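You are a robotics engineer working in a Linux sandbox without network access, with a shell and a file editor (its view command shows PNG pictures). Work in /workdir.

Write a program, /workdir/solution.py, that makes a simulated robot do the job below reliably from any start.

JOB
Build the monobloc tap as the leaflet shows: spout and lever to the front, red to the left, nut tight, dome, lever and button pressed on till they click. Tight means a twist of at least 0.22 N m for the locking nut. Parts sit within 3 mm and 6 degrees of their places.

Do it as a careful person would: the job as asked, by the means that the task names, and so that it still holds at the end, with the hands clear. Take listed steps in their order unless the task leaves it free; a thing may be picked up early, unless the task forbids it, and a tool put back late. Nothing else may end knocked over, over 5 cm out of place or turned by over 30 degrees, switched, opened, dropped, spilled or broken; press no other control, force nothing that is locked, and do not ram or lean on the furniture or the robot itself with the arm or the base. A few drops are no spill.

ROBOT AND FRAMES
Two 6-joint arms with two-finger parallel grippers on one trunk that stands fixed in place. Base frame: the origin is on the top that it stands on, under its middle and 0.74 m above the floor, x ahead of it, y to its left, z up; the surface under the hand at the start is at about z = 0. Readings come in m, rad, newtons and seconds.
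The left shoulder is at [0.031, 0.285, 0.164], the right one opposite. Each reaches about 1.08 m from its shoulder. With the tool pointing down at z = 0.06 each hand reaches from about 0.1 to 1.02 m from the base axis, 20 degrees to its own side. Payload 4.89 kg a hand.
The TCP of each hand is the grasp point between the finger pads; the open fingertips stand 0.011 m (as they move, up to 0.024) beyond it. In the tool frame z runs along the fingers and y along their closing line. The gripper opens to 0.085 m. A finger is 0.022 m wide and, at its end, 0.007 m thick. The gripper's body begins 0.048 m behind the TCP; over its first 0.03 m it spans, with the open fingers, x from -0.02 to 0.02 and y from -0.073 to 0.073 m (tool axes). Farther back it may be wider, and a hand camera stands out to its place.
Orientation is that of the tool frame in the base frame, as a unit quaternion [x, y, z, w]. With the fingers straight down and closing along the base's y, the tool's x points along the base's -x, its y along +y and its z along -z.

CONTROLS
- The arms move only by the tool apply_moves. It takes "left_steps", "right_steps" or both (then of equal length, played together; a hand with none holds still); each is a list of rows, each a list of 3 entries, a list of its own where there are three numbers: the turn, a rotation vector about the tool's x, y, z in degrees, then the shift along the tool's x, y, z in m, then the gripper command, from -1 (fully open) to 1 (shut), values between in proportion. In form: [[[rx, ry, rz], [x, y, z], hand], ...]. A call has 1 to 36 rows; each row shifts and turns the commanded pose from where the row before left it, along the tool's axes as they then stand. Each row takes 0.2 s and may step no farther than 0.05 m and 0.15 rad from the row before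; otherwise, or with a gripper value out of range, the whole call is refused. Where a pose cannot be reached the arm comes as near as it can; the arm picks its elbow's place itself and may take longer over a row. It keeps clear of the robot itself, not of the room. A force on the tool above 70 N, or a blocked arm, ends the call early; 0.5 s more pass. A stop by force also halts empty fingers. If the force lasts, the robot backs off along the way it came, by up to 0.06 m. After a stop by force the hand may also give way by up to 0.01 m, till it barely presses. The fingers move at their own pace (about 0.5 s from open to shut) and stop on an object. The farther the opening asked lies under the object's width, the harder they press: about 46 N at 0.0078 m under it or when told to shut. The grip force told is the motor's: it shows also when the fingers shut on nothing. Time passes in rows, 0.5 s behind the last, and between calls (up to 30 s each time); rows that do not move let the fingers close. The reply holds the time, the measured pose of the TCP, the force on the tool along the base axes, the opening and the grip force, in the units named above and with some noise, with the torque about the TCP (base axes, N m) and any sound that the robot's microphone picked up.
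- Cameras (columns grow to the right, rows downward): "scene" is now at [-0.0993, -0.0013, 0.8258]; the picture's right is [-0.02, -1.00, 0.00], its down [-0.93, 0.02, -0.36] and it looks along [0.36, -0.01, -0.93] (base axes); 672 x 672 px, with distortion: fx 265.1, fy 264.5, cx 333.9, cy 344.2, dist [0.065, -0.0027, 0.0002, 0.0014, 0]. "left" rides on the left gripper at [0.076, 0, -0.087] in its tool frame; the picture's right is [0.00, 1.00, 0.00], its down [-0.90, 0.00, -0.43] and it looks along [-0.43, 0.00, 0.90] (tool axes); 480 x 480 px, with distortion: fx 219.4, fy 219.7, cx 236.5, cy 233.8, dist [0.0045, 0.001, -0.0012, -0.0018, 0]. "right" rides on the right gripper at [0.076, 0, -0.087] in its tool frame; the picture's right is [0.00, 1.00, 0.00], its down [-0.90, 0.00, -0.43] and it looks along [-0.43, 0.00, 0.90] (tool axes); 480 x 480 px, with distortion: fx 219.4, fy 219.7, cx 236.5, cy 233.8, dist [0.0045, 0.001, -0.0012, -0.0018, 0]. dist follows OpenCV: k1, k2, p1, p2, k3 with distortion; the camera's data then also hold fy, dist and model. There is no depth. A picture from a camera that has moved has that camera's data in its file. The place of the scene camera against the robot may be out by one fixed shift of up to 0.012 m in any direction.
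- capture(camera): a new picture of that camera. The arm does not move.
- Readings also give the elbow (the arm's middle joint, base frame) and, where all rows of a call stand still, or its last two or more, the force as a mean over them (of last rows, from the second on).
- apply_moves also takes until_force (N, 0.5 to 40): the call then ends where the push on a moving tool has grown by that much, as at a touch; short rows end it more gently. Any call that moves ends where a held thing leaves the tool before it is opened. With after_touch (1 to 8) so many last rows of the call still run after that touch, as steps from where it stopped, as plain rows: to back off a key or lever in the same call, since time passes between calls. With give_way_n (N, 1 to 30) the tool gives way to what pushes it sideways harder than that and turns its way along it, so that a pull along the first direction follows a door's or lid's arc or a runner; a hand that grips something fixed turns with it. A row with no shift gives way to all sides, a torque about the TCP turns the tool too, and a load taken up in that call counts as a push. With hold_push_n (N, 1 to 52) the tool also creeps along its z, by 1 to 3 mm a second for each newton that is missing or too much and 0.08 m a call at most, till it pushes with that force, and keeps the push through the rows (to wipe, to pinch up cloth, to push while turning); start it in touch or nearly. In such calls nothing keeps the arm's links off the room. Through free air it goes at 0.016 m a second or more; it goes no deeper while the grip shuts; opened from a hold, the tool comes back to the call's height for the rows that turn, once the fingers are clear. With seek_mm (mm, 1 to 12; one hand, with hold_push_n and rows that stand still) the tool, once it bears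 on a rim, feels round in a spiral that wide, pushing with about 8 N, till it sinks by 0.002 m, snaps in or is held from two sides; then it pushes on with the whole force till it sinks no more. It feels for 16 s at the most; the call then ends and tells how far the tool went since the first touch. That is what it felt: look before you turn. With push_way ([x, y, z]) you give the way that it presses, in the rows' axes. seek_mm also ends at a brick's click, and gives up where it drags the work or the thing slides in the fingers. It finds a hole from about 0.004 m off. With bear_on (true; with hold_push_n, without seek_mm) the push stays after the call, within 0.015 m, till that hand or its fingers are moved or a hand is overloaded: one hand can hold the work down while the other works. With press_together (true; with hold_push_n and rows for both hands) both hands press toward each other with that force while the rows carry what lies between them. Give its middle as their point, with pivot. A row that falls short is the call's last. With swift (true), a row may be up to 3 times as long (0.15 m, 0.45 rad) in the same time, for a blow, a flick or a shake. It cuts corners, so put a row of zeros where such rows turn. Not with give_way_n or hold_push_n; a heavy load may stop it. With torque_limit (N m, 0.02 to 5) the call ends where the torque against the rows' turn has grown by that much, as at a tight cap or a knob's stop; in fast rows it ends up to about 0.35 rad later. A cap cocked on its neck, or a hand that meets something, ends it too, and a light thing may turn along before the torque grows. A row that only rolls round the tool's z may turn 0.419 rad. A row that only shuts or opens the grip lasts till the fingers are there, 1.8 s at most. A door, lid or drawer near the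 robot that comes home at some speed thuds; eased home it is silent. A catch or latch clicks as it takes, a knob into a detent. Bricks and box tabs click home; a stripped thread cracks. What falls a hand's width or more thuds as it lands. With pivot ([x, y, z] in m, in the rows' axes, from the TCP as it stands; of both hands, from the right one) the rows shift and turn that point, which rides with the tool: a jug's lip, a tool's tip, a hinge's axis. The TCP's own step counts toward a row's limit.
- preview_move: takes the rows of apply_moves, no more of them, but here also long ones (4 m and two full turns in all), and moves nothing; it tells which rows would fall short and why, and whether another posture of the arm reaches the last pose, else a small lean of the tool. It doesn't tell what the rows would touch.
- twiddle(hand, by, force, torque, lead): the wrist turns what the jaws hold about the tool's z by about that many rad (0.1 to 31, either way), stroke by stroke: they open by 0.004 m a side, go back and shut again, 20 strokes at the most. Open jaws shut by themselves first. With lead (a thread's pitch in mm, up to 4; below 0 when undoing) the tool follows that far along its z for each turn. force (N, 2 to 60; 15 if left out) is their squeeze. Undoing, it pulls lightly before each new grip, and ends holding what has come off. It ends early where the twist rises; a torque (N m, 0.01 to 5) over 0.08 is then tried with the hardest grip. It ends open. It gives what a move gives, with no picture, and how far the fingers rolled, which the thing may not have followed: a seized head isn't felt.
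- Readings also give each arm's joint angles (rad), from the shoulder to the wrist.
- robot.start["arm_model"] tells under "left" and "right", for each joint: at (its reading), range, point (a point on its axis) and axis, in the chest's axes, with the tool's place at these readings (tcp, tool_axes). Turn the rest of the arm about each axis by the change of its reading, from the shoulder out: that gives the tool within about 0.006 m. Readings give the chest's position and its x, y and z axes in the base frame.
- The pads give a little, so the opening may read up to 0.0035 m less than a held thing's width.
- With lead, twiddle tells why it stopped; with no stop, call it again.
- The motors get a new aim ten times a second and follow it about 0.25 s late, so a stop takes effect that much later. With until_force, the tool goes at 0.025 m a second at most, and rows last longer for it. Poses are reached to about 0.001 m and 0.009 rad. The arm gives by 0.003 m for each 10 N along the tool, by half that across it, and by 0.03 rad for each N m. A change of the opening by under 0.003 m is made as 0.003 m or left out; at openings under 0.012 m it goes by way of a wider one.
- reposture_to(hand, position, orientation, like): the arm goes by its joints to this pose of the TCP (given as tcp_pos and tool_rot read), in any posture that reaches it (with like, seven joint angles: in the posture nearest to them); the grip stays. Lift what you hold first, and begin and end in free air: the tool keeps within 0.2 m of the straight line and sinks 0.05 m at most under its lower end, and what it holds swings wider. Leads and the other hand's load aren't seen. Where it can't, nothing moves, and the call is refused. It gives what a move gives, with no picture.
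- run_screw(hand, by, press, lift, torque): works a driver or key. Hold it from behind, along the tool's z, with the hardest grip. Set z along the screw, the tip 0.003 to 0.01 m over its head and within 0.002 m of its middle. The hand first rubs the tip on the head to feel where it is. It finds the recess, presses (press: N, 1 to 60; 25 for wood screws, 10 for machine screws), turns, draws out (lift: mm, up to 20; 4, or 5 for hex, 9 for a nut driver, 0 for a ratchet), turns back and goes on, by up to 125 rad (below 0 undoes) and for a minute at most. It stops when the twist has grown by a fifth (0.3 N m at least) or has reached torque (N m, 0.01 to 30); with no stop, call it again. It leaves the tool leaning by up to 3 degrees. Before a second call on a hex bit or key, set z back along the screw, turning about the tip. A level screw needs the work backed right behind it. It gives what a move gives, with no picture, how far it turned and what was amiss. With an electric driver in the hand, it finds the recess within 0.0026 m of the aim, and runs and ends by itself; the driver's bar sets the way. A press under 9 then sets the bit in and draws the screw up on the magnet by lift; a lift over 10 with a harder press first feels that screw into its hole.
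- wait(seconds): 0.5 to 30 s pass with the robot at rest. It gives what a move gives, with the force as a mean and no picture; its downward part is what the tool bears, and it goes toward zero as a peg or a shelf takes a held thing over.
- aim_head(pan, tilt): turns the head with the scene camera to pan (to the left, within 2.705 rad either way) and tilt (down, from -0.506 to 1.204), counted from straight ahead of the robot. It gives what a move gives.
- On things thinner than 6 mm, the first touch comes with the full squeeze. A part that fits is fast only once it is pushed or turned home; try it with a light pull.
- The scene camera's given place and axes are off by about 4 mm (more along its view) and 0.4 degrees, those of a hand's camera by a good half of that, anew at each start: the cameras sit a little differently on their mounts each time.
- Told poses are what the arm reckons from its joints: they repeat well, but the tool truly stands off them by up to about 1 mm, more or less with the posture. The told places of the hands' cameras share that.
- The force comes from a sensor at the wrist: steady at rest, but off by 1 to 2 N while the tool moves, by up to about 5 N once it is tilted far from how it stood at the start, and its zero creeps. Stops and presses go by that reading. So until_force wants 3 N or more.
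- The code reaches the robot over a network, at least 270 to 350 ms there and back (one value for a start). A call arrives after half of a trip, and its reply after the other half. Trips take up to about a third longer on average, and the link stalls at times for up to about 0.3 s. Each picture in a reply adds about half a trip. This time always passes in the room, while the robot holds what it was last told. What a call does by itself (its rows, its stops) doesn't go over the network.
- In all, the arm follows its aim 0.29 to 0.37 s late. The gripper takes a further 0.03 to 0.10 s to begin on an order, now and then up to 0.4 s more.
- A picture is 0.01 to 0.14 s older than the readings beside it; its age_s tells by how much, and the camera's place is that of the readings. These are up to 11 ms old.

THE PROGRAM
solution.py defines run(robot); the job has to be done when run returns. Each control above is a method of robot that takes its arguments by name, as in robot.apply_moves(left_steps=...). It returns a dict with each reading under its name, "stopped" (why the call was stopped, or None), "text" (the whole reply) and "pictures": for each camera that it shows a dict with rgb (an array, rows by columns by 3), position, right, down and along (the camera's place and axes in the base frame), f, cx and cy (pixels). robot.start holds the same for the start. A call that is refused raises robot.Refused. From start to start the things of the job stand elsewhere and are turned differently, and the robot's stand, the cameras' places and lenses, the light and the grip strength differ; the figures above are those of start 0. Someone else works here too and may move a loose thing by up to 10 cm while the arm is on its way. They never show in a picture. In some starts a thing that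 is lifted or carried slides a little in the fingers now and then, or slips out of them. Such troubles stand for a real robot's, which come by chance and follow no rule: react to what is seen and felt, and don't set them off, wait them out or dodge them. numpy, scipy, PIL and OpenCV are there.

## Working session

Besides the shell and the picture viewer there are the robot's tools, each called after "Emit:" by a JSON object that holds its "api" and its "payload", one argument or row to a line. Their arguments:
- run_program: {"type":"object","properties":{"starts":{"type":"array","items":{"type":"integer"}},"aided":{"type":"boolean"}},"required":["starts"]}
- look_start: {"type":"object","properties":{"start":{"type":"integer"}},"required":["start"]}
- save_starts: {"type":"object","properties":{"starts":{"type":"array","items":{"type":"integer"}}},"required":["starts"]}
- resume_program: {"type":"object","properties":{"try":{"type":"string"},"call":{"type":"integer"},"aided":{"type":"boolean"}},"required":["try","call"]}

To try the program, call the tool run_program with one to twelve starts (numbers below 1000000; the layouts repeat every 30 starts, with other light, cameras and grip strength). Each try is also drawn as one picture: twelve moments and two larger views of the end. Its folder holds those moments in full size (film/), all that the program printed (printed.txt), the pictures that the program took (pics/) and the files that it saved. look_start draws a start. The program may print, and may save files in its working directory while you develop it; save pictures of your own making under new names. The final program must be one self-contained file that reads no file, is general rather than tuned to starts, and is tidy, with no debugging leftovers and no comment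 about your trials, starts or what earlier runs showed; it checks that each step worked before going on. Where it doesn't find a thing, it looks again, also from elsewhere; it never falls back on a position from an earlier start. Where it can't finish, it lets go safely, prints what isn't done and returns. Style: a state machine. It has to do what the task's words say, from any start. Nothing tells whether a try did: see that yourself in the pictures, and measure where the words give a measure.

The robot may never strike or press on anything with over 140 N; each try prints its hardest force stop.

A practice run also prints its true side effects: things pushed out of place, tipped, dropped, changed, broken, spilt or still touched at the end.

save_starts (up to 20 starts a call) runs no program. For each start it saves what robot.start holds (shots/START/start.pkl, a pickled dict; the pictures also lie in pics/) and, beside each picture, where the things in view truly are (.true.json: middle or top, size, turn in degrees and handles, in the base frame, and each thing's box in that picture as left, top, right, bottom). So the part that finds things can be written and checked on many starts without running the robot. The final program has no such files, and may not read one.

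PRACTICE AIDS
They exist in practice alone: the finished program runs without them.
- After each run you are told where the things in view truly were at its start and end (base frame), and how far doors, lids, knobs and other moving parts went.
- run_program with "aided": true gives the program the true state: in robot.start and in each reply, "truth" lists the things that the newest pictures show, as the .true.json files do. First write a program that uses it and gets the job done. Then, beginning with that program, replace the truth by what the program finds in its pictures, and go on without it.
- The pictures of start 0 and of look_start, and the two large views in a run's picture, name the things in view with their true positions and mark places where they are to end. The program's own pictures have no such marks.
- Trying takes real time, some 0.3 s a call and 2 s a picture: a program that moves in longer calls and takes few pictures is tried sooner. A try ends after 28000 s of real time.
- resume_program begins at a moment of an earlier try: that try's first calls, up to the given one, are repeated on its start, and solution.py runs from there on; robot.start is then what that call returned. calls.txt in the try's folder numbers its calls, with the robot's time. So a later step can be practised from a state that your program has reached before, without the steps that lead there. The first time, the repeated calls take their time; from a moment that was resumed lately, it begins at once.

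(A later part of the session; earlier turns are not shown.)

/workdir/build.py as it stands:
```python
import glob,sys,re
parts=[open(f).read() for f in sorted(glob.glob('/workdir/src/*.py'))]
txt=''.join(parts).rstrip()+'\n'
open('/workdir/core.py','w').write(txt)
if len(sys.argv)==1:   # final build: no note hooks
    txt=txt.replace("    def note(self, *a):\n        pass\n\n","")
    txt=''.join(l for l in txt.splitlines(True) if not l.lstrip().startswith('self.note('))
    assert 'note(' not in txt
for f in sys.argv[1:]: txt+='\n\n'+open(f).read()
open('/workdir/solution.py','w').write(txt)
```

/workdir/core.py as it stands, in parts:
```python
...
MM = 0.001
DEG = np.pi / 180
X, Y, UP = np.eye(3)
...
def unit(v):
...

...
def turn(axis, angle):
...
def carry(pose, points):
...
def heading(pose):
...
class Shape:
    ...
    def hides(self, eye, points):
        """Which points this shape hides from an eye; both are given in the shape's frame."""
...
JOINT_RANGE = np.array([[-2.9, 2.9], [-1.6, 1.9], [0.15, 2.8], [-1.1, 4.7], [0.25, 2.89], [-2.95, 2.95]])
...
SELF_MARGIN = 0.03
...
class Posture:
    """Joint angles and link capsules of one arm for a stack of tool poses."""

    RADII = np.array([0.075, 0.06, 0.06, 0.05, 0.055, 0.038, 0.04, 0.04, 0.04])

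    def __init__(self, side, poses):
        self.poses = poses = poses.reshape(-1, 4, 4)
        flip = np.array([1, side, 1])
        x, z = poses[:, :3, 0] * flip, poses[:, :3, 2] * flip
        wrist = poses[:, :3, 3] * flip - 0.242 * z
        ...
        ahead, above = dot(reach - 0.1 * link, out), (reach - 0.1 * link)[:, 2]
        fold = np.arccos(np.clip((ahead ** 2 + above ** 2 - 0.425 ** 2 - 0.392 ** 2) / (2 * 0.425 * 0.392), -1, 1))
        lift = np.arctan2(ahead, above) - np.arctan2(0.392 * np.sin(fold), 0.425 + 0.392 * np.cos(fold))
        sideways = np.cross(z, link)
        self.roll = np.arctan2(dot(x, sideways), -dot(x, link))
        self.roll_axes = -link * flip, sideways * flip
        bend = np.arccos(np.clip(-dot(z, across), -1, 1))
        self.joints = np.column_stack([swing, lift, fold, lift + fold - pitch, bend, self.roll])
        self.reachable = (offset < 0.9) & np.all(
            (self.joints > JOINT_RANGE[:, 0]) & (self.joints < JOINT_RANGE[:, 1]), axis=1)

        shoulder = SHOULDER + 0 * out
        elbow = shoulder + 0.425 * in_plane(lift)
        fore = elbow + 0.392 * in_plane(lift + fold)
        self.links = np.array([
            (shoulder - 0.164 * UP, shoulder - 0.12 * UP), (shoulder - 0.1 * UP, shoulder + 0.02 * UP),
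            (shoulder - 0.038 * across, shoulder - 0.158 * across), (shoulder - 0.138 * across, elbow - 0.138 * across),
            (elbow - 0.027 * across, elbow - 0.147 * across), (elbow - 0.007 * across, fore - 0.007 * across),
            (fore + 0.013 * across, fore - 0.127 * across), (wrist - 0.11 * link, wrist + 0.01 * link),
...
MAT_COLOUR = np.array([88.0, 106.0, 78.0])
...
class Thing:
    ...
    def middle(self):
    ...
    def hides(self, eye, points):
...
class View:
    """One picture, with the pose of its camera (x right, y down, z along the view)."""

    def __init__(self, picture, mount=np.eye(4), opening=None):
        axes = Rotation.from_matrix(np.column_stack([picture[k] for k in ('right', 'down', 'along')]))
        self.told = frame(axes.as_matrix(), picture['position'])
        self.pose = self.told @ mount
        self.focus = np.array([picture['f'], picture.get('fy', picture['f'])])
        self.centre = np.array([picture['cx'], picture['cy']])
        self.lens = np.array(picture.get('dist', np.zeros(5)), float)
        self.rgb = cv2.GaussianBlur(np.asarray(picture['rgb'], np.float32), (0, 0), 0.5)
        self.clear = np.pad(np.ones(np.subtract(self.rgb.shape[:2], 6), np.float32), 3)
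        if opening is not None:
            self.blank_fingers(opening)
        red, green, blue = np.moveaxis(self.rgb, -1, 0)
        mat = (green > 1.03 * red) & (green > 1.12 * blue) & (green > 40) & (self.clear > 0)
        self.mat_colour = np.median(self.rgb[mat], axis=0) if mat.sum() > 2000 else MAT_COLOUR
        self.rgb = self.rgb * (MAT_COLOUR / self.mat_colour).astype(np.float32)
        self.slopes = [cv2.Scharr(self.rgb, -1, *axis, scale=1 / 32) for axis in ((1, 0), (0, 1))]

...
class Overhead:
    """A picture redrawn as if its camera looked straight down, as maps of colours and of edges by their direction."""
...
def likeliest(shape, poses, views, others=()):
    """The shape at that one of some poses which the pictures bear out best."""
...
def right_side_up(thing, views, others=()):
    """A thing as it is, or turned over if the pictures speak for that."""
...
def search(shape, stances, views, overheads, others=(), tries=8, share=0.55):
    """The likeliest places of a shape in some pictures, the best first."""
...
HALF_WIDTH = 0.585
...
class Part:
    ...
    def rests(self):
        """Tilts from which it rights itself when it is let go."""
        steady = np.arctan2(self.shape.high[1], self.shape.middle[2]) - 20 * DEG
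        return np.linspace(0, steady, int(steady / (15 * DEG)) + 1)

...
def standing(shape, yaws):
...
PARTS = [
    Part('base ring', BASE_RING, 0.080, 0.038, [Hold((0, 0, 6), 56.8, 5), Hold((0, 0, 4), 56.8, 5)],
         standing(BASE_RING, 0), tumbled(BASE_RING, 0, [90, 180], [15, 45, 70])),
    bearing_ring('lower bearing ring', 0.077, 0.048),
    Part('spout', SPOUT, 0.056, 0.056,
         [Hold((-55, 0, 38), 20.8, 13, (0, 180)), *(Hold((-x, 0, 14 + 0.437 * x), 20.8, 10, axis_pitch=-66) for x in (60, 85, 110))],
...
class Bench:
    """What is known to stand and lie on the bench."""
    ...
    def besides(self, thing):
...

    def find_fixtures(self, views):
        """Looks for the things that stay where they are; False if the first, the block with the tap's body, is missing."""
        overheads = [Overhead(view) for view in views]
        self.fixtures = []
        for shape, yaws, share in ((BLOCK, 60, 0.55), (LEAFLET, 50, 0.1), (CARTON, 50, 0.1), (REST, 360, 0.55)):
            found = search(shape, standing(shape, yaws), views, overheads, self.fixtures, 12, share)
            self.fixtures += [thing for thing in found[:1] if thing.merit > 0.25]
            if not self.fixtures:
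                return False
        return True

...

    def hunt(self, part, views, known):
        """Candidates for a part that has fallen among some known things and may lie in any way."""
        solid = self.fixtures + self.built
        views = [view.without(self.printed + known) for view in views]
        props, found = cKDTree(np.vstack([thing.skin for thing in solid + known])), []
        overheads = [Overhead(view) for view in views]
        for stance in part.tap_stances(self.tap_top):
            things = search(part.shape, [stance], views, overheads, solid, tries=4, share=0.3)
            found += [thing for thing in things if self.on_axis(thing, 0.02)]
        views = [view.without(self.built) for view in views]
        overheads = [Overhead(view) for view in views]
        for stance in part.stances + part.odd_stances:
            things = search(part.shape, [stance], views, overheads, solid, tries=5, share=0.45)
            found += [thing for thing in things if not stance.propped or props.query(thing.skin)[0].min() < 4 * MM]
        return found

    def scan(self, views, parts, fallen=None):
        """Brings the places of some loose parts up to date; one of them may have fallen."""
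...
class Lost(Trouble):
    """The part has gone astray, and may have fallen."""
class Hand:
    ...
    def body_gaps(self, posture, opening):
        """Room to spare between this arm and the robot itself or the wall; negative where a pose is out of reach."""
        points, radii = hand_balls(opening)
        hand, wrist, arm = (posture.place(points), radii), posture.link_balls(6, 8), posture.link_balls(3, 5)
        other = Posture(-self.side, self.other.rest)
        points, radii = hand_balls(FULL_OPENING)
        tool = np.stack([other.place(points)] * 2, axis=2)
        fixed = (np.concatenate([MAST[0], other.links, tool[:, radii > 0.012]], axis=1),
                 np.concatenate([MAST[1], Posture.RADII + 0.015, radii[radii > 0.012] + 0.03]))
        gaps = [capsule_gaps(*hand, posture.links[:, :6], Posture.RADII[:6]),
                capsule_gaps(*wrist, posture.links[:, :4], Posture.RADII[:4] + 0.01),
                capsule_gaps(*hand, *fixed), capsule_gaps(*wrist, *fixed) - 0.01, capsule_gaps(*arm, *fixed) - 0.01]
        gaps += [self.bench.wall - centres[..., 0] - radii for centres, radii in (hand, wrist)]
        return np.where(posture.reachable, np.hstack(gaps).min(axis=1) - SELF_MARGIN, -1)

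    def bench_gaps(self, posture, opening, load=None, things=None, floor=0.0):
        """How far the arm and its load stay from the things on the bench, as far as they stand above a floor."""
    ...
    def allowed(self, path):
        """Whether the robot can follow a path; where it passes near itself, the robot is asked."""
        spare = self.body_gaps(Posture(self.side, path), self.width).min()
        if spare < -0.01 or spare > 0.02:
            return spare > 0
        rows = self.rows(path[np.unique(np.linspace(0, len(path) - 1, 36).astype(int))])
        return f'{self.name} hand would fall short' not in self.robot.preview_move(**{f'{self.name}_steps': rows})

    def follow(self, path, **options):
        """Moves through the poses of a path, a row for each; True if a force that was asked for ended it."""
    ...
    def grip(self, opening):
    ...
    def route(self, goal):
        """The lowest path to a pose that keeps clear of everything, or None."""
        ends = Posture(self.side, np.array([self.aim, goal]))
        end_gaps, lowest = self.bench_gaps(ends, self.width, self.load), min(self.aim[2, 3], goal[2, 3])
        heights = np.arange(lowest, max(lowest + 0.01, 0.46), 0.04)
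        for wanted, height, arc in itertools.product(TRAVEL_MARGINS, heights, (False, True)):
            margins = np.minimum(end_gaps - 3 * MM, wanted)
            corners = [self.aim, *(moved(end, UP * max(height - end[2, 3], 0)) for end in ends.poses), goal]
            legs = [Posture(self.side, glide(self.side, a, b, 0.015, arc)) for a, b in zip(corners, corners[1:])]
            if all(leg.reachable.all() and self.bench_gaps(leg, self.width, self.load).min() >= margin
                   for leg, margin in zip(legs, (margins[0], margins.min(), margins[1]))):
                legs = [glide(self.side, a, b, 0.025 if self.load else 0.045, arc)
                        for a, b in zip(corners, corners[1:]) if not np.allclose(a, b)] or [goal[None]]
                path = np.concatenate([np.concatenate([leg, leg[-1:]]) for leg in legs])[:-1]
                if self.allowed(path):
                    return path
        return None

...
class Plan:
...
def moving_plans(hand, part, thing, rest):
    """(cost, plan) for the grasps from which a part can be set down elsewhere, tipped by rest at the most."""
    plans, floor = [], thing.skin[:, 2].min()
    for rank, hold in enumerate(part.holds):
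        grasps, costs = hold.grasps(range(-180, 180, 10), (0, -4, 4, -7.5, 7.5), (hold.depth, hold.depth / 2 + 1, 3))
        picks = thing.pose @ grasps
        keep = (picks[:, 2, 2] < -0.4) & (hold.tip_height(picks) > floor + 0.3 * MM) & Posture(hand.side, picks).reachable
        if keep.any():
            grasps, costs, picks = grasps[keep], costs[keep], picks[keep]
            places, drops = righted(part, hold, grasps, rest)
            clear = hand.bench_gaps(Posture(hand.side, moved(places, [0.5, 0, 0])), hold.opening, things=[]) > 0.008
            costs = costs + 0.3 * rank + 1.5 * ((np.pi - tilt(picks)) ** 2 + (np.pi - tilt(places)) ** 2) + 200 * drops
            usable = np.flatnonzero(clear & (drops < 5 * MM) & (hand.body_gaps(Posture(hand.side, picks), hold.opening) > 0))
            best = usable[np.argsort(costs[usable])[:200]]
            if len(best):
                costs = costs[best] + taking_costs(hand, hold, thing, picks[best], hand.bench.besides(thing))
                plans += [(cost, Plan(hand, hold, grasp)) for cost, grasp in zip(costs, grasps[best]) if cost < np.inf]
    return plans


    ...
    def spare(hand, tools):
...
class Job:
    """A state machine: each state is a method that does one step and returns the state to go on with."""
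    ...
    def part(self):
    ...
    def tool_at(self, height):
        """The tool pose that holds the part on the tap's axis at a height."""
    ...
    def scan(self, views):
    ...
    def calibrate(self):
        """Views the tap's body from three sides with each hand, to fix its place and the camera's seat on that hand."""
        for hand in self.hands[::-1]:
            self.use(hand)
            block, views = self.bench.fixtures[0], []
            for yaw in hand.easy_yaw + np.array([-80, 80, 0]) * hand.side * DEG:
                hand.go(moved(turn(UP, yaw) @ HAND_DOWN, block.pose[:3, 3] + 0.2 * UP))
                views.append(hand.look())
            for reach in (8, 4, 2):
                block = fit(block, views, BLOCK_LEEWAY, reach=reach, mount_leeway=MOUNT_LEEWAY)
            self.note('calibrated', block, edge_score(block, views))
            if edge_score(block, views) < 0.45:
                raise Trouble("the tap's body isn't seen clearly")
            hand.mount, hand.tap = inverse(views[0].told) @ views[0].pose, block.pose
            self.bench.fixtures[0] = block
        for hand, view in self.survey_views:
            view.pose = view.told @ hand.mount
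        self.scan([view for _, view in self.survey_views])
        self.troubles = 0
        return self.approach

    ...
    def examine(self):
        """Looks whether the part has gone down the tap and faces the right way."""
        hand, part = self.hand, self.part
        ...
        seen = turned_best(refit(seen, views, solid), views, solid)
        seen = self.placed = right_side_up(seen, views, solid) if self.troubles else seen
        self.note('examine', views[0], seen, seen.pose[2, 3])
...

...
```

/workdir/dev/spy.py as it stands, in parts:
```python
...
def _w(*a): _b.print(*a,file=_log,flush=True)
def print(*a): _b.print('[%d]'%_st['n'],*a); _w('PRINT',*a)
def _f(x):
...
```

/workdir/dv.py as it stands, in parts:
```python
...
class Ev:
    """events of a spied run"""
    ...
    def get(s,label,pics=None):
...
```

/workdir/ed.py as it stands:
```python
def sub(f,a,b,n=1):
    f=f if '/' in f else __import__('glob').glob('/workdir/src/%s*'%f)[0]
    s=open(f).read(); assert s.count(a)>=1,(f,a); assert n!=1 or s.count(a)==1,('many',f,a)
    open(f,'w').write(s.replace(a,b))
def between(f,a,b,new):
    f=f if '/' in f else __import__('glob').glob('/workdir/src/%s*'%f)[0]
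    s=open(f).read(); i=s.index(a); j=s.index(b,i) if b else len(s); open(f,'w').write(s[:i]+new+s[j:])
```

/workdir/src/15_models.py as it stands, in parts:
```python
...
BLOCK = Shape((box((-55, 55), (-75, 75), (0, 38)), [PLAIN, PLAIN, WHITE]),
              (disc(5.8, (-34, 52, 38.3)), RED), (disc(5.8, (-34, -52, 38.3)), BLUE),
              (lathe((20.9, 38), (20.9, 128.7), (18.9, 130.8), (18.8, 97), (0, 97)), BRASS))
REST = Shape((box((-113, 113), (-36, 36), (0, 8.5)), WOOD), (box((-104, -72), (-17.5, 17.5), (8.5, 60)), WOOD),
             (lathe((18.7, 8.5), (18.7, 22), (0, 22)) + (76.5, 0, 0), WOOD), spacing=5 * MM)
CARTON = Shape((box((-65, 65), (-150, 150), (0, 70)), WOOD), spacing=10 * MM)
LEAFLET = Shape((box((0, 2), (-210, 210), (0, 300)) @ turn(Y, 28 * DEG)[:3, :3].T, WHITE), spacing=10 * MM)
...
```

```bash
cd /workdir && cat > /tmp/e4.py <<'EOF'
from ed import *
sub('30',"""        mat = (green > 1.03 * red) & (green > 1.12 * blue) & (green > 40) & (self.clear > 0)
        self.mat_colour = np.median(self.rgb[mat], axis=0) if mat.sum() > 2000 else MAT_COLOUR
        self.rgb = self.rgb * (MAT_COLOUR / self.mat_colour).astype(np.float32)
""","""        mat = (green ** 2 > 1.33 * red * blue) & (green > 0.88 * red) & (green > 35) & (self.clear > 0)
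        if mat.sum() > 2000:
            self.rgb = self.rgb * (MAT_COLOUR / np.median(self.rgb[mat], axis=0)).astype(np.float32)
""")
sub('30','''"""One picture, with the pose of its camera (x right, y down, z along the view)."""''',
 '''"""One picture, balanced on the green mat, with the pose of its camera (x right, y down, z along the view)."""''')
# joint limits as a margin, routes relative to where the arm stands
sub('20',"""        self.reachable = (offset < 0.9) & np.all(
            (self.joints > JOINT_RANGE[:, 0]) & (self.joints < JOINT_RANGE[:, 1]), axis=1)
""","""        self.slack = np.column_stack(
            [0.9 - offset, self.joints - JOINT_RANGE[:, 0], JOINT_RANGE[:, 1] - self.joints]).min(axis=1)
""")
sub('20','''"""Joint angles and link capsules of one arm for a stack of tool poses."""''',
 '''"""Joint angles, their slack to the limits, and link capsules of one arm for a stack of tool poses."""''')
sub('50',"""        return np.where(posture.reachable, np.hstack(gaps).min(axis=1) - SELF_MARGIN, -1)""",
"""        return np.minimum(np.hstack(gaps).min(axis=1) - SELF_MARGIN, 0.2 * posture.slack)""")
sub('50',"""        spare = self.body_gaps(Posture(self.side, path), self.width).min()
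        if spare < -0.01 or spare > 0.02:
            return spare > 0
""","""        spare = self.body_gaps(Posture(self.side, np.concatenate([[self.aim], path])), self.width)
        if spare.min() > 0.02 or spare.min() < min(spare[0], 0) - 0.01:
            return spare.min() > 0
""")
sub('50',"""            if all(leg.reachable.all() and self.bench_gaps(leg, self.width, self.load).min() >= margin
""","""            if all(leg.slack.min() > slack and self.bench_gaps(leg, self.width, self.load).min() >= margin
""")
sub('50',"""        heights = np.arange(lowest, max(lowest + 0.01, 0.46), 0.04)
""","""        heights, slack = np.arange(lowest, max(lowest + 0.01, 0.46), 0.04), min(ends.slack[0], 0) - 0.05
""")
sub('55',"Posture(hand.side, picks).reachable","(Posture(hand.side, picks).slack > 0)")
sub('60',"right_side_up(seen, views, solid) if self.troubles else seen","right_side_up(seen, views, solid) if self.troubles and not part.slides_on else seen")
sub('40',"int(steady / (15 * DEG)) + 1)","int(steady / (16 * DEG)) + 2)")
between('40','    def find_fixtures(','    def hunt(','''    def holds(self, thing):
        """Whether a thing lies on this bench."""
        return not self.fixtures or (abs(thing.middle[1] - self.fixtures[0].middle[1]) < HALF_WIDTH
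                                     and thing.middle[0] < self.wall)

    def find_fixtures(self, views):
        """Looks for the things that stay where they are; False if the block with the tap's body is missing."""
        overheads = [Overhead(view) for view in views]
        self.fixtures = []
        for shape, yaws, share in ((BLOCK, 60, 0.55), (LEAFLET, 50, 0.1), (CARTON, 50, 0.1), (REST, 360, 0.55)):
            found = search(shape, standing(shape, yaws), views, overheads, self.fixtures, 20, share)
            self.fixtures += [thing for thing in found if thing.merit > 0.22 and self.holds(thing)][:1]
            if not self.fixtures:
                return False
        return True

    def orient_rest(self, views):
        """Tells the two ends of the spout's rest apart, once the spout that lies on it is known."""
        for rest in (thing for thing in self.fixtures if thing.shape is REST):
            rest.pose = likeliest(REST, rest.pose @ turn(UP, [0, np.pi]), views, self.besides(rest)).pose

    def plausible(self, thing):
        """Whether a thing lies on this bench, inside nothing solid, and not just where the fingers found nothing."""
        points = carry(thing.pose, thing.shape.spots[::5])
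        points = points + 2 * MM * (UP + unit(thing.middle - points))
        inside = any(other.hides(thing.middle + 3 * UP, points).mean() > 0.2
                     for other in self.fixtures if other.shape is not LEAFLET)
        missed = any(other.shape is thing.shape and np.linalg.norm(other.middle - thing.middle) < 4 * MM
                     and other.pose[:3, 2] @ thing.pose[:3, 2] > 0.98 for other in self.ruled_out)
        return self.holds(thing) and not inside and not missed

''')
sub('60',"""        self.scan([view for _, view in self.survey_views])
        self.troubles = 0
""","""        views = [view for _, view in self.survey_views]
        self.scan(views)
        self.bench.orient_rest(views)
        self.troubles = 0
""")
EOF
PYTHONPATH=/workdir:$PYTHONPATH python3 /tmp/e4.py; python3 build.py; grep -n "reachable\|mat_colour" src/*.py
cat > /tmp/c13.py <<'EOF'
from dv import *
print([np.round(p.rests/DEG).tolist() for p in PARTS])
def f(x): return '(%s y%.0f m%.2f)'%(np.round(x.middle[:2]/MM),heading(x.pose)/DEG,x.merit)
for run in sorted(glob.glob('runs/02[356]_*')):
    E=Ev(os.path.basename(run)); e=next(E.get('scan')); V=e['a'][0]
    b=Bench(); b.find_fixtures(V); b.scan(V,PARTS); b.orient_rest(V); tap=b.fixtures[0].pose[:3,3]
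    print(run[5:],*['%s y%.0f m%.2f'%(np.round((t.middle-tap)[:2]/MM),heading(t.pose)/DEG,t.merit) for t in b.fixtures[1:]],'|',len(b.loose),sorted(round(float(t.merit),2) for t in b.loose)[:4])
EOF
./py /tmp/c13.py
```

```text
[[0.0, 15.0, 30.0, 45.0, 60.0], [0.0, 15.0, 31.0, 46.0, 61.0], [0.0, 9.0], [0.0, 15.0, 31.0, 46.0, 61.0], [0.0, 8.0], [0.0, 14.0, 27.0, 41.0], [0.0, 12.0, 24.0, 36.0], [0.0, 14.0, 28.0], [0.0, 14.0, 28.0, 43.0]]
023_start100 [255. -34.] y2 m0.80 [ 273. -430.] y-3 m0.35 [ -47. -155.] y-1 m0.39 | 9 [0.46, 0.47, 0.49, 0.53]
023_start101 [231.  26.] y-9 m0.81 [ 274. -430.] y-3 m0.35 [ -83. -147.] y-23 m0.44 | 9 [0.5, 0.54, 0.59, 0.62]
023_start102 [252.  44.] y-1 m0.78 [ 274. -429.] y-3 m0.37 [ -21. -164.] y-11 m0.48 | 9 [0.55, 0.58, 0.6, 0.61]
023_start103 [261.  -1.] y0 m0.75 [ 274. -430.] y-3 m0.39 [  46. -171.] y27 m0.40 | 9 [0.3, 0.47, 0.5, 0.51]
023_start104 [219.  32.] y1 m0.62 [ 275. -429.] y-3 m0.33 [  -8. -152.] y-10 m0.47 | 9 [0.55, 0.56, 0.57, 0.58]
023_start105 [223. -23.] y-1 m0.54 [ 272. -431.] y-3 m0.33 [   0. -150.] y-12 m0.59 | 9 [0.38, 0.4, 0.45, 0.58]
023_start106 [229. -38.] y1 m0.72 [ 277. -427.] y-3 m0.34 [ -11. -162.] y-22 m0.44 | 9 [0.51, 0.51, 0.56, 0.59]
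023_start107 [248. -45.] y-0 m0.74 [ 276. -430.] y-3 m0.43 [ -21. -195.] y-8 m0.47 | 9 [0.46, 0.57, 0.59, 0.63]
025_start22 [260.  -0.] y0 m0.81 [ 275. -428.] y-3 m0.34 [  33. -201.] y-1 m0.46 | 9 [0.44, 0.44, 0.53, 0.55]
025_start24 [259.  -0.] y-0 m0.78 [ 272. -431.] y-4 m0.32 [  36. -143.] y21 m0.44 | 9 [0.4, 0.5, 0.53, 0.55]
025_start26 [246. -41.] y1 m0.77 [ 275. -429.] y-3 m0.36 [  10. -163.] y11 m0.48 | 9 [0.33, 0.47, 0.55, 0.55]
025_start9 [253.  -7.] y0 m0.80 [ 275. -428.] y-3 m0.38 [  38. -181.] y5 m0.49 | 9 [0.3, 0.5, 0.51, 0.6]
026_start11 [232.  26.] y-9 m0.79 [ 275. -429.] y-3 m0.37 [ -83. -147.] y-23 m0.43 | 9 [0.54, 0.57, 0.57, 0.58]
026_start13 [261.  -1.] y0 m0.76 [ 274. -429.] y-3 m0.37 [  46. -171.] y27 m0.40 | 8 [0.43, 0.44, 0.49, 0.5]
026_start14 [218.  31.] y1 m0.80 [ 275. -428.] y-3 m0.29 [  -7. -151.] y-10 m0.46 | 9 [0.5, 0.52, 0.53, 0.56]
026_start16 [229. -47.] y1 m0.52 [ 273. -431.] y-3 m0.43 [ -11. -164.] y-22 m0.47 | 9 [0.31, 0.4, 0.45, 0.56]
026_start26 [246. -41.] y1 m0.76 [ 274. -429.] y-3 m0.35 [  10. -163.] y11 m0.48 | 9 [0.33, 0.47, 0.55, 0.55]
```

```bash
cd /workdir && cat > dev/slip.py <<'EOF'
# practice only: lets each part go once somewhere on its usual way, to exercise the recovery
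_CAP=1100
_bring=Job.bring; _dropped=set()
def _slipping(self):
    h=self.hand
    if self.part.name in _dropped: return _bring(self)
    _dropped.add(self.part.name)
    rng=np.random.default_rng(int(abs(self.robot.start['left_tcp_pos'][0]*1e6+self.robot.start['pictures']['scene']['f']*1e3))+len(_dropped))
    path=h.route(self.tool_at(self.bench.tap_top+0.02))
    if path is None: return _bring(self)
    k=int(rng.integers(1,len(path)+1)); h.follow(path[:k]); h.load=None; h.grip(min(h.width+.012,.085))
    _w('DROPPED',self.part.name,'%d/%d'%(k,len(path)),_f(h.pose[:3,3]))
    raise Lost('let go on purpose')
Job.bring=_slipping
EOF
python3 build.py dev/spy.py dev/slip.py
```

```text
(no output)
```

Emit:
{"api": "run_program", "payload": {
  "starts": [13,17,23,25,28,16],
  "aided": true
}}

```text
start 13: the program ran to its end; ended at 1459 s after 620 calls; force stops 1, the hardest at 70 N; side effects: none; picture: runs/027_start13/film.png
truly, at the start (base frame, m): chrome base ring middle [0.533, 0.352, 0.005], turned -27.0 degrees; bearing ring middle [0.323, 0.104, 0.004], turned -148.0 degrees; bearing ring middle [0.179, 0.299, 0.004], turned -167.0 degrees; swivel spout middle [0.426, -0.206, 0.056], turned -63.0 degrees; tap cartridge middle [0.497, -0.013, 0.033], turned -27.0 degrees; locking nut middle [0.485, 0.071, 0.013], turned 7.0 degrees; chrome dome middle [0.343, 0.2, 0.018], turned -112.0 degrees; tap lever middle [0.467, -0.401, 0.018], turned -74.0 degrees; red and blue button middle [0.238, -0.323, 0.005], turned -124.0 degrees; leaflet middle [0.664, -0.035, 0.133], turned -90.0 degrees; spout rest middle [0.425, -0.206, 0.031], turned -63.0 degrees
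truly, at the end (base frame, m): chrome base ring middle [0.38, -0.035, 0.043], turned -83.0 degrees; bearing ring middle [0.38, -0.035, 0.052], turned -24.0 degrees; bearing ring middle [0.38, -0.035, 0.11], turned 152.0 degrees; swivel spout middle [0.303, -0.034, 0.102], turned -91.0 degrees; tap cartridge middle [0.38, -0.035, 0.133], turned -89.0 degrees; locking nut middle [0.38, -0.035, 0.134], turned -4.0 degrees; chrome dome middle [0.38, -0.035, 0.132], turned -135.0 degrees; tap lever middle [0.344, -0.036, 0.168], turned -89.0 degrees; red and blue button middle [0.38, -0.035, 0.181], turned -92.0 degrees
[42] base ring: let go on purpose
[76] lower bearing ring: let go on purpose
[143] spout: let go on purpose
[168] spout: it slipped out of the fingers
[188] spout: it slipped out of the fingers
[295] upper bearing ring: let go on purpose
[331] cartridge: it slipped out of the fingers
[369] locking nut: let go on purpose
[385] locking nut: it slipped out of the fingers
[464] dome: let go on purpose
[505] lever: let go on purpose
[559] button: the right arm was stopped: stopped in row 1 (right hand): the force on the tool passed its limit at 70 N (the readings are from after the stop); the commanded pose is now the measured one
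[578] button: let go on purpose
[620] The tap is built.

start 17: the program ran to its end; ended at 2088 s after 874 calls; force stops 0; side effects: mx spout was dropped, not set down; mx lever was dropped, not set down; mx nut was dropped, not set down; picture: runs/027_start17/film.png
truly, at the start (base frame, m): chrome base ring middle [0.192, 0.084, 0.005], turned -126.0 degrees; bearing ring middle [0.182, 0.344, 0.004], turned -15.0 degrees; bearing ring middle [0.39, 0.275, 0.004], turned 55.0 degrees; swivel spout middle [0.359, -0.229, 0.056], turned -98.0 degrees; tap cartridge middle [0.508, -0.048, 0.033], turned -155.0 degrees; locking nut middle [0.472, 0.151, 0.013], turned 40.0 degrees; chrome dome middle [0.533, 0.312, 0.018], turned -142.0 degrees; tap lever middle [0.397, -0.393, 0.018], turned -101.0 degrees; red and blue button middle [0.298, -0.335, 0.005], turned -95.0 degrees; leaflet middle [0.651, -0.08, 0.133], turned -90.0 degrees; spout rest middle [0.359, -0.229, 0.031], turned -98.0 degrees
truly, at the end (base frame, m): chrome base ring middle [0.38, -0.035, 0.043], turned 120.0 degrees; swivel spout middle [0.303, -0.033, 0.102], turned -91.0 degrees; chrome dome middle [0.38, -0.035, 0.132], turned -147.0 degrees; tap lever middle [0.344, -0.035, 0.168], turned -90.0 degrees; red and blue button middle [0.38, -0.035, 0.181], turned -90.0 degrees; mixer tap carton middle [0.655, -0.465, 0.035], turned -93.0 degrees
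[33] base ring: let go on purpose
[153] lower bearing ring: let go on purpose
[191] spout: let go on purpose
[205] spout: the fingers met something on the way down
[272] spout: the fingers didn't close on it
[332] spout: no hand can take it where it lies
[379] spout: the other hand didn't close on it
[398] spout: the fingers met something on the way down
[443] spout: it slipped out of the fingers
[556] upper bearing ring: let go on purpose
[590] cartridge: it slipped out of the fingers
[616] cartridge: let go on purpose
[626] cartridge: it sits wrongly and is taken off again
[658] locking nut: let go on purpose
[705] dome: let go on purpose
[747] lever: let go on purpose
[814] button: let go on purpose
[874] The tap is built.

start 23: the program ran to its end; ended at 1463 s after 625 calls; force stops 0; side effects: none; picture: runs/027_start23/film.png
truly, at the start (base frame, m): chrome base ring middle [0.403, -0.044, 0.005], turned 68.0 degrees; bearing ring middle [0.394, 0.06, 0.004], turned 0.0 degrees; bearing ring middle [0.247, 0.181, 0.004], turned 71.0 degrees; swivel spout middle [0.262, -0.203, 0.056], turned -110.0 degrees; tap cartridge middle [0.148, -0.003, 0.033], turned -138.0 degrees; locking nut middle [0.35, 0.187, 0.013], turned -124.0 degrees; chrome dome middle [0.251, 0.318, 0.018], turned -36.0 degrees; tap lever middle [0.314, -0.388, 0.018], turned 64.0 degrees; red and blue button middle [0.151, -0.315, 0.005], turned -96.0 degrees; leaflet middle [0.558, -0.055, 0.133], turned -91.0 degrees; mixer tap carton middle [0.555, -0.465, 0.035], turned -93.0 degrees; spout rest middle [0.262, -0.203, 0.031], turned -110.0 degrees
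truly, at the end (base frame, m): chrome base ring middle [0.28, -0.035, 0.043], turned -23.0 degrees; bearing ring middle [0.28, -0.035, 0.11], turned 32.0 degrees; bearing ring middle [0.28, -0.035, 0.052], turned 45.0 degrees; swivel spout middle [0.203, -0.035, 0.102], turned -90.0 degrees; chrome dome middle [0.28, -0.035, 0.132], turned -151.0 degrees; tap lever middle [0.244, -0.035, 0.168], turned -90.0 degrees; red and blue button middle [0.28, -0.035, 0.181], turned -90.0 degrees; mixer tap carton middle [0.555, -0.465, 0.035], turned -93.0 degrees
[36] base ring: let go on purpose
[103] lower bearing ring: let go on purpose
[138] spout: let go on purpose
[174] upper bearing ring: let go on purpose
[218] cartridge: let go on purpose
[258] locking nut: let go on purpose
[304] dome: it slipped out of the fingers
[323] dome: let go on purpose
[340] dome: it slipped out of the fingers
[355] dome: it slipped out of the fingers
[415] lever: let go on purpose
[529] button: let go on purpose
[591] button: it sits wrongly and is taken off again
[625] The tap is built.

start 25: the program ran to its end; ended at 1724 s after 761 calls; force stops 0; side effects: mx cartridge was dropped, not set down; mx lever was dropped, not set down; mx spout was dropped, not set down; picture: runs/027_start25/film.png
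truly, at the start (base frame, m): chrome base ring middle [0.094, -0.131, 0.005], turned -8.0 degrees; bearing ring middle [0.424, 0.375, 0.004], turned 156.0 degrees; bearing ring middle [0.122, 0.1, 0.004], turned -9.0 degrees; swivel spout middle [0.283, -0.158, 0.056], turned -81.0 degrees; tap cartridge middle [0.368, 0.071, 0.033], turned 71.0 degrees; locking nut middle [0.182, 0.251, 0.013], turned 72.0 degrees; chrome dome middle [0.319, 0.275, 0.018], turned -115.0 degrees; tap lever middle [0.402, -0.285, 0.018], turned 74.0 degrees; red and blue button middle [0.172, -0.295, 0.005], turned -159.0 degrees; leaflet middle [0.559, 0.004, 0.133], turned -91.0 degrees; mixer tap carton middle [0.555, -0.415, 0.035], turned -93.0 degrees; spout rest middle [0.282, -0.158, 0.031], turned -81.0 degrees
truly, at the end (base frame, m): chrome base ring middle [0.28, 0.015, 0.043], turned -104.0 degrees; bearing ring middle [0.28, 0.015, 0.11], turned -173.0 degrees; bearing ring middle [0.28, 0.015, 0.052], turned 19.0 degrees; swivel spout middle [0.26, -0.059, 0.102], turned -15.0 degrees; tap cartridge middle [0.28, 0.015, 0.133], turned -90.0 degrees; locking nut middle [0.28, 0.015, 0.134], turned 55.0 degrees; chrome dome middle [0.28, 0.015, 0.132], turned 31.0 degrees; tap lever middle [0.292, 0.108, 0.038], turned -90.0 degrees; red and blue button middle [0.172, -0.295, 0.005], turned -159.0 degrees; mixer tap carton middle [0.555, -0.415, 0.035], turned -93.0 degrees; switch grid carton middle [0.555, -0.805, 0.045], turned -85.0 degrees
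[38] base ring: let go on purpose
[94] lower bearing ring: let go on purpose
[133] spout: let go on purpose
[176] spout: it slipped out of the fingers
[214] upper bearing ring: let go on purpose
[251] cartridge: let go on purpose
[312] cartridge: it slipped out of the fingers
[325] cartridge: the fingers met something on the way down
[371] cartridge: it doesn't show anywhere
[382] cartridge: the fingers met something on the way down
[493] locking nut: let go on purpose
[508] locking nut: it slipped out of the fingers
[553] dome: let go on purpose
[622] lever: let go on purpose
[654] lever: it slipped out of the fingers
[665] lever: no hand can take it where it lies
[692] lever: the fingers didn't close on it
[703] lever: the fingers met something on the way down
[716] lever: the fingers met something on the way down
[748] lever: the fingers didn't close on it
[759] lever: the fingers met something on the way down
[761] Not done: lever, button

start 28: the program ran to its end; ended at 1241 s after 544 calls; force stops 0; side effects: mx nut was dropped, not set down; mx cartridge was dropped, not set down; mx spout was dropped, not set down; mx lever was dropped, not set down; picture: runs/027_start28/film.png
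truly, at the start (base frame, m): chrome base ring middle [0.267, 0.151, 0.005], turned -80.0 degrees; bearing ring middle [0.576, 0.363, 0.004], turned -41.0 degrees; bearing ring middle [0.537, 0.234, 0.004], turned -160.0 degrees; swivel spout middle [0.302, -0.181, 0.056], turned -97.0 degrees; tap cartridge middle [0.427, 0.123, 0.033], turned -153.0 degrees; locking nut middle [0.308, 0.279, 0.013], turned 42.0 degrees; chrome dome middle [0.35, 0.447, 0.018], turned -42.0 degrees; tap lever middle [0.417, -0.305, 0.018], turned 33.0 degrees; red and blue button middle [0.309, -0.335, 0.005], turned -79.0 degrees; leaflet middle [0.639, -0.051, 0.133], turned -96.0 degrees; spout rest middle [0.301, -0.181, 0.031], turned -97.0 degrees
truly, at the end (base frame, m): chrome base ring middle [0.38, -0.035, 0.043], turned -90.0 degrees; swivel spout middle [0.303, -0.035, 0.102], turned -90.0 degrees; chrome dome middle [0.379, -0.035, 0.132], turned 88.0 degrees; tap lever middle [0.343, -0.035, 0.168], turned -90.0 degrees; red and blue button middle [0.38, -0.035, 0.181], turned -90.0 degrees
[33] base ring: let go on purpose
[63] lower bearing ring: let go on purpose
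[100] spout: let go on purpose
[167] spout: it slipped out of the fingers
[204] upper bearing ring: let go on purpose
[240] cartridge: let go on purpose
[302] locking nut: let go on purpose
[348] dome: let go on purpose
[430] lever: let go on purpose
[477] button: let go on purpose
[544] The tap is built.

start 16: the program ran to its end; ended at 683 s after 272 calls; force stops 0; side effects: none; picture: runs/027_start16/film.png
truly, at the start (base frame, m): chrome base ring middle [0.343, 0.158, 0.005], turned -114.0 degrees; bearing ring middle [0.179, -0.006, 0.004], turned 117.0 degrees; bearing ring middle [0.235, 0.295, 0.004], turned -70.0 degrees; swivel spout middle [0.319, -0.248, 0.056], turned -112.0 degrees; tap cartridge middle [0.41, -0.072, 0.033], turned 9.0 degrees; locking nut middle [0.254, 0.091, 0.013], turned 130.0 degrees; chrome dome middle [0.429, 0.317, 0.018], turned -35.0 degrees; tap lever middle [0.431, -0.405, 0.018], turned 10.0 degrees; red and blue button middle [0.296, -0.382, 0.005], turned -88.0 degrees; leaflet middle [0.582, -0.123, 0.133], turned -89.0 degrees; spout rest middle [0.319, -0.248, 0.031], turned -112.0 degrees
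truly, at the end (base frame, m): chrome base ring middle [0.33, -0.085, 0.043], turned -136.0 degrees; bearing ring middle [0.179, -0.006, 0.004], turned 117.0 degrees; bearing ring middle [0.33, -0.085, 0.052], turned -112.0 degrees; swivel spout middle [0.168, -0.064, 0.026], turned 61.0 degrees; tap cartridge middle [0.41, -0.072, 0.033], turned 9.0 degrees; locking nut middle [0.254, 0.091, 0.013], turned 130.0 degrees; chrome dome middle [0.429, 0.317, 0.018], turned -35.0 degrees; tap lever middle [0.431, -0.405, 0.018], turned 10.0 degrees; red and blue button middle [0.296, -0.382, 0.005], turned -88.0 degrees; mixer tap carton middle [0.605, -0.515, 0.035], turned -93.0 degrees
[43] base ring: it slipped out of the fingers
[99] lower bearing ring: let go on purpose
[136] spout: let go on purpose
[192] spout: the fingers didn't close on it
[262] spout: no hand can take it where it lies
[269] spout: no hand can take it where it lies
[272] Not done: spout, upper bearing ring, cartridge, locking nut, dome, lever, button
```

```bash
cd /workdir; ./py sm.py 027_start13 540 580 -a | cut -c1-200; awk '/#55[0-9] /,/#561 /' runs/027_start13/log.txt | cut -c1-230 | head -24; echo; ./py sm.py 027_start16 130 272 | cut -c1-170 | head -50
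```

```text
#543 set_down pic149 button(370.5 -360.6 23.4 y-30.0 t0.1 m0.00) button(370.6 -359.9 21.8 y-30.3 t4.1 m0.39) SLID TRUE(370 -361 24 y-30 t0)
#545 set_down pic150 button(369.2 -359.9 24.7 y-30.3 t0.1 m0.00) TRUE(369 -361 26 y-30 t4)
#549 set_down [pic151] button(368.9 -360.0 4.5 y-28.3 t0.0 m0.54) TRUE(369 -361 5 y-30 t0)
#551 approach [pic152] button(368.7 -359.7 4.5 y-29.8 t0.0 m0.61) TRUE(369 -361 5 y-30 t0)
#554 TAKE button(368.9 -359.9 4.5 y-30.1 t0.0 m0.41) TRUE(369 -361 5 y-30 t0)
#559 PRINT button: the right arm was stopped: stopped in row 1 (right hand): the force on the tool passed its limit at 70 N (the readings are from after the stop); the command
#561 #561 t1341  r2  -> 305.8 -359.4 211.7 F[0.0, -0.1, 0.8] T[0.03, 0.03, 0.0] w85.1 thud
#561 locate [pic154] button(371.1 -506.4 4.5 y117.7 t0.0 m0.48)
#565 locate [pic155 pic156] button(372.0 -506.4 4.6 y122.2 t0.0 m0.56)
#567 approach [pic157] button(372.1 -506.5 4.6 y123.2 t0.0 m0.49)
#570 TAKE button(372.3 -507.0 4.6 y121.5 t0.0 m0.26)
#578 DROPPED button 19/32 [0.3774 -0.2384 0.1517]
#578 PRINT button: let go on purpose
#579 #579 t1375  r4  -> 376.9 -238.4 239.8 F[-0.2, 0.0, -0.2] T[0.01, -0.01, -0.01] w29.7 thud
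#580 locate [pic159] button(432.8 -255.1 4.5 y110.0 t0.0 m0.52) TRUE(432 -252 14 y109 t0)
== approach button #550 cpu250
  #551 t1325  r5  -> 369.3 -360.5 135.9 F[0.3, 0.1, 0.5] T[0.0, 0.05, 0.01] w31.7  
SCAN [pic152] [button(368.7 -359.7 4.5 y-29.8 t0.0 m0.61)] 0.0000 TRUE(369 -361 5 y-30 t0)
== take button #552 cpu250
  #553 t1326  r1  -> 369.6 -359.6 136.1 F[0.0, 0.1, 0.0] T[0.0, 0.0, 0.0] w31.7  
  #554 t1332  r22 {'until_force': 7} -> 369.3 -359.6 26.4 F[0.0, -0.3, 0.5] T[0.06, 0.0, 0.01] w31.7  
TAKE button(368.7 -359.7 4.5 y-29.8 t0.0 m0.61) button(368.9 -359.9 4.5 y-30.1 t0.0 m0.41) pic153 TRUE(369 -361 5 y-30 t0)
  #556 t1334  r1  -> 369.2 -359.6 25.2 F[-0.2, 0.0, 0.5] T[0.01, -0.02, 0.01] w31.7  
  #557 t1335  r1  -> 369.2 -359.6 25.2 F[-0.2, 0.1, 0.3] T[0.0, -0.02, 0.02] w31.7  
  #558 t1336  r1  -> 369.3 -359.7 26.2 F[-0.2, 0.2, 0.7] T[-0.01, -0.03, 0.0] w31.7  
  #559 t1337  r2  -> 369.4 -359.8 26.5 F[0.0, -0.3, 1.8] T[0.01, 0.03, 0.0] w17.6  stopped in row 1 (right hand): the force on the tool passed its limit at 70 N (the reading
PRINT button: the right arm was stopped: stopped in row 1 (right hand): the force on the tool passed its limit at 70 N (the readings are from after the stop); the commanded pose is now the measured one
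== recover button #559 cpu250
  #560 t1340  r9  -> 368.8 -359.4 240.0 F[-0.2, 0.1, -0.4] T[0.0, -0.01, -0.03] w17.6  
== locate button #560 cpu250
  #561 t1341  r2  -> 305.8 -359.4 211.7 F[0.0, -0.1, 0.8] T[0.03, 0.03, 0.0] w85.1 thud 

#130 TAKE spout(318.9 -248.9 54.6 y-22.3 t1.5 m0.68 L) TRUE(319 -248 56 y-22 t0)
#136 #136 t308  r2  -> 306.7 -170.0 180.5 F[0.9, -0.3, 0.0] T[0.06, 0.13, -0.01] w32.8 thud
#136 DROPPED spout 9/13 [0.3067 -0.1700 0.1805]
#136 PRINT spout: let go on purpose
#138 locate [pic42] spout(280.7 -214.7 58.1 y-43.7 t2.8 m0.44 L) TRUE(270 -216 30 y142 t170)
#142 locate [pic43 pic44] spout(278.2 -222.4 27.9 y-38.4 t19.9 m0.42 L) TRUE(270 -216 30 y142 t170)
#147 TAKE spout(277.7 -226.8 25.1 y-34.9 t24.6 m0.56 L) TRUE(270 -216 30 y142 t170)
#152 bring pic47 spout(254.1 -85.0 196.2 y-0.6 t0.1 m0.00) TRUE(245 -85 203 y-177 t140)
#158 bring pic48 spout(254.9 -84.2 196.6 y-0.3 t0.8 m0.00) TRUE(248 -85 184 y-178 t172)
#166 set_down pic49 spout(159.5 -60.3 47.5 y30.1 t18.5 m0.00) spout(156.2 -62.8 66.0 y30.1 t17.1 m0.59) SLID TRUE(155 -63 44 y-151 t178)
#168 set_down pic50 spout(160.4 -59.9 56.1 y30.1 t18.4 m0.00) spout(160.7 -59.2 78.9 y29.8 t4.1 m0.57) SLID TRUE(159 -61 37 y-150 t175)
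#172 set_down pic51 spout(159.7 -60.2 65.5 y29.9 t18.1 m0.00) spout(169.5 -54.4 78.7 y30.3 t5.3 m0.68) SLID TRUE(167 -56 36 y-150 t175)
#176 set_down [pic52] spout(177.9 -49.1 53.6 y29.8 t8.5 m0.51 L) TRUE(169 -54 26 y-150 t167)
#178 locate [pic53] spout(182.5 -45.1 26.4 y29.8 t20.9 m0.57 L) TRUE(169 -54 26 y-150 t167)
#182 locate [pic54 pic55] spout(313.9 -17.7 32.0 y175.6 t16.3 m0.57 L) TRUE(169 -54 26 y-150 t167)
#188 TAKE spout(315.4 -19.8 28.8 y178.1 t20.9 m0.35 L) TRUE(169 -54 26 y-150 t167)
#192 PRINT spout: the fingers didn't close on it
#194 locate [pic58] spout(175.0 -44.3 52.1 y26.9 t5.1 m0.37 L) TRUE(169 -54 26 y-150 t167)
#198 locate [pic59 pic60] spout(178.6 -50.6 23.9 y31.7 t15.2 m0.29 L) TRUE(169 -54 26 y-150 t167)
#200 locate [pic61] spout(171.4 -36.1 52.4 y18.3 t2.0 m0.36 L) TRUE(169 -54 26 y-150 t167)
#206 locate [pic62 pic63] spout(172.3 -43.1 26.3 y23.3 t19.4 m0.27 L) TRUE(169 -54 26 y-150 t167)
#210 locate [pic64] spout(182.1 -42.5 26.9 y25.1 t23.0 m0.37 L) TRUE(169 -54 26 y-150 t167)
#216 locate [pic65 pic66] spout(182.6 -42.9 26.6 y26.8 t23.3 m0.29 L) TRUE(169 -54 26 y-150 t167)
#223 TAKE spout(178.4 -44.9 25.1 y27.7 t20.3 m0.36 L) TRUE(169 -54 26 y-150 t167)
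#229 bring pic69 spout(254.9 -84.2 196.6 y-0.1 t0.4 m0.00) spout(251.9 -84.3 190.9 y0.2 t2.9 m0.45) SLID TRUE(244 -84 202 y-179 t147)
#231 bring pic70 spout(254.2 -83.9 198.0 y-0.1 t0.1 m0.00) TRUE(246 -83 209 y-179 t144)
#237 bring pic71 spout(255.6 -84.0 196.7 y0.3 t0.6 m0.00) TRUE(249 -84 190 y-179 t177)
#245 set_down pic72 spout(160.1 -59.7 47.9 y-29.6 t18.4 m0.00) spout(159.9 -59.3 61.6 y-29.7 t25.4 m0.31) SLID TRUE(156 -57 48 y151 t177)
#247 set_down pic73 spout(159.9 -59.5 46.9 y-29.7 t18.1 m0.00) spout(158.1 -57.9 77.4 y-30.3 t6.4 m0.64) SLID TRUE(154 -56 35 y151 t174)
#251 set_down pic74 spout(159.7 -60.2 66.4 y-30.2 t18.4 m0.00) spout(169.8 -66.2 73.0 y-31.3 t2.6 m0.56) SLID TRUE(166 -64 37 y151 t174)
#255 set_down [pic75] spout(175.3 -69.3 52.4 y-28.6 t7.2 m0.39 L) TRUE(168 -64 26 y151 t167)
#257 locate [pic76] spout(174.7 -68.5 52.7 y-28.0 t8.6 m0.42 L) TRUE(168 -64 26 y151 t167)
#261 locate [pic77 pic78] spout(314.0 -103.2 30.5 y-179.7 t14.6 m0.50 L) TRUE(168 -64 26 y151 t167)
#262 PRINT spout: no hand can take it where it lies
#264 locate [pic79] spout(182.3 -60.9 27.9 y-38.5 t16.5 m0.36 L) TRUE(168 -64 26 y151 t167)
#268 locate [pic80 pic81] spout(317.0 -102.5 53.1 y-178.9 t3.1 m0.55 L) TRUE(168 -64 26 y151 t167)
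#269 PRINT spout: no hand can take it where it lies
#272 PRINT Not done: spout, upper bearing ring, cartridge, locking nut, dome, lever, button
```

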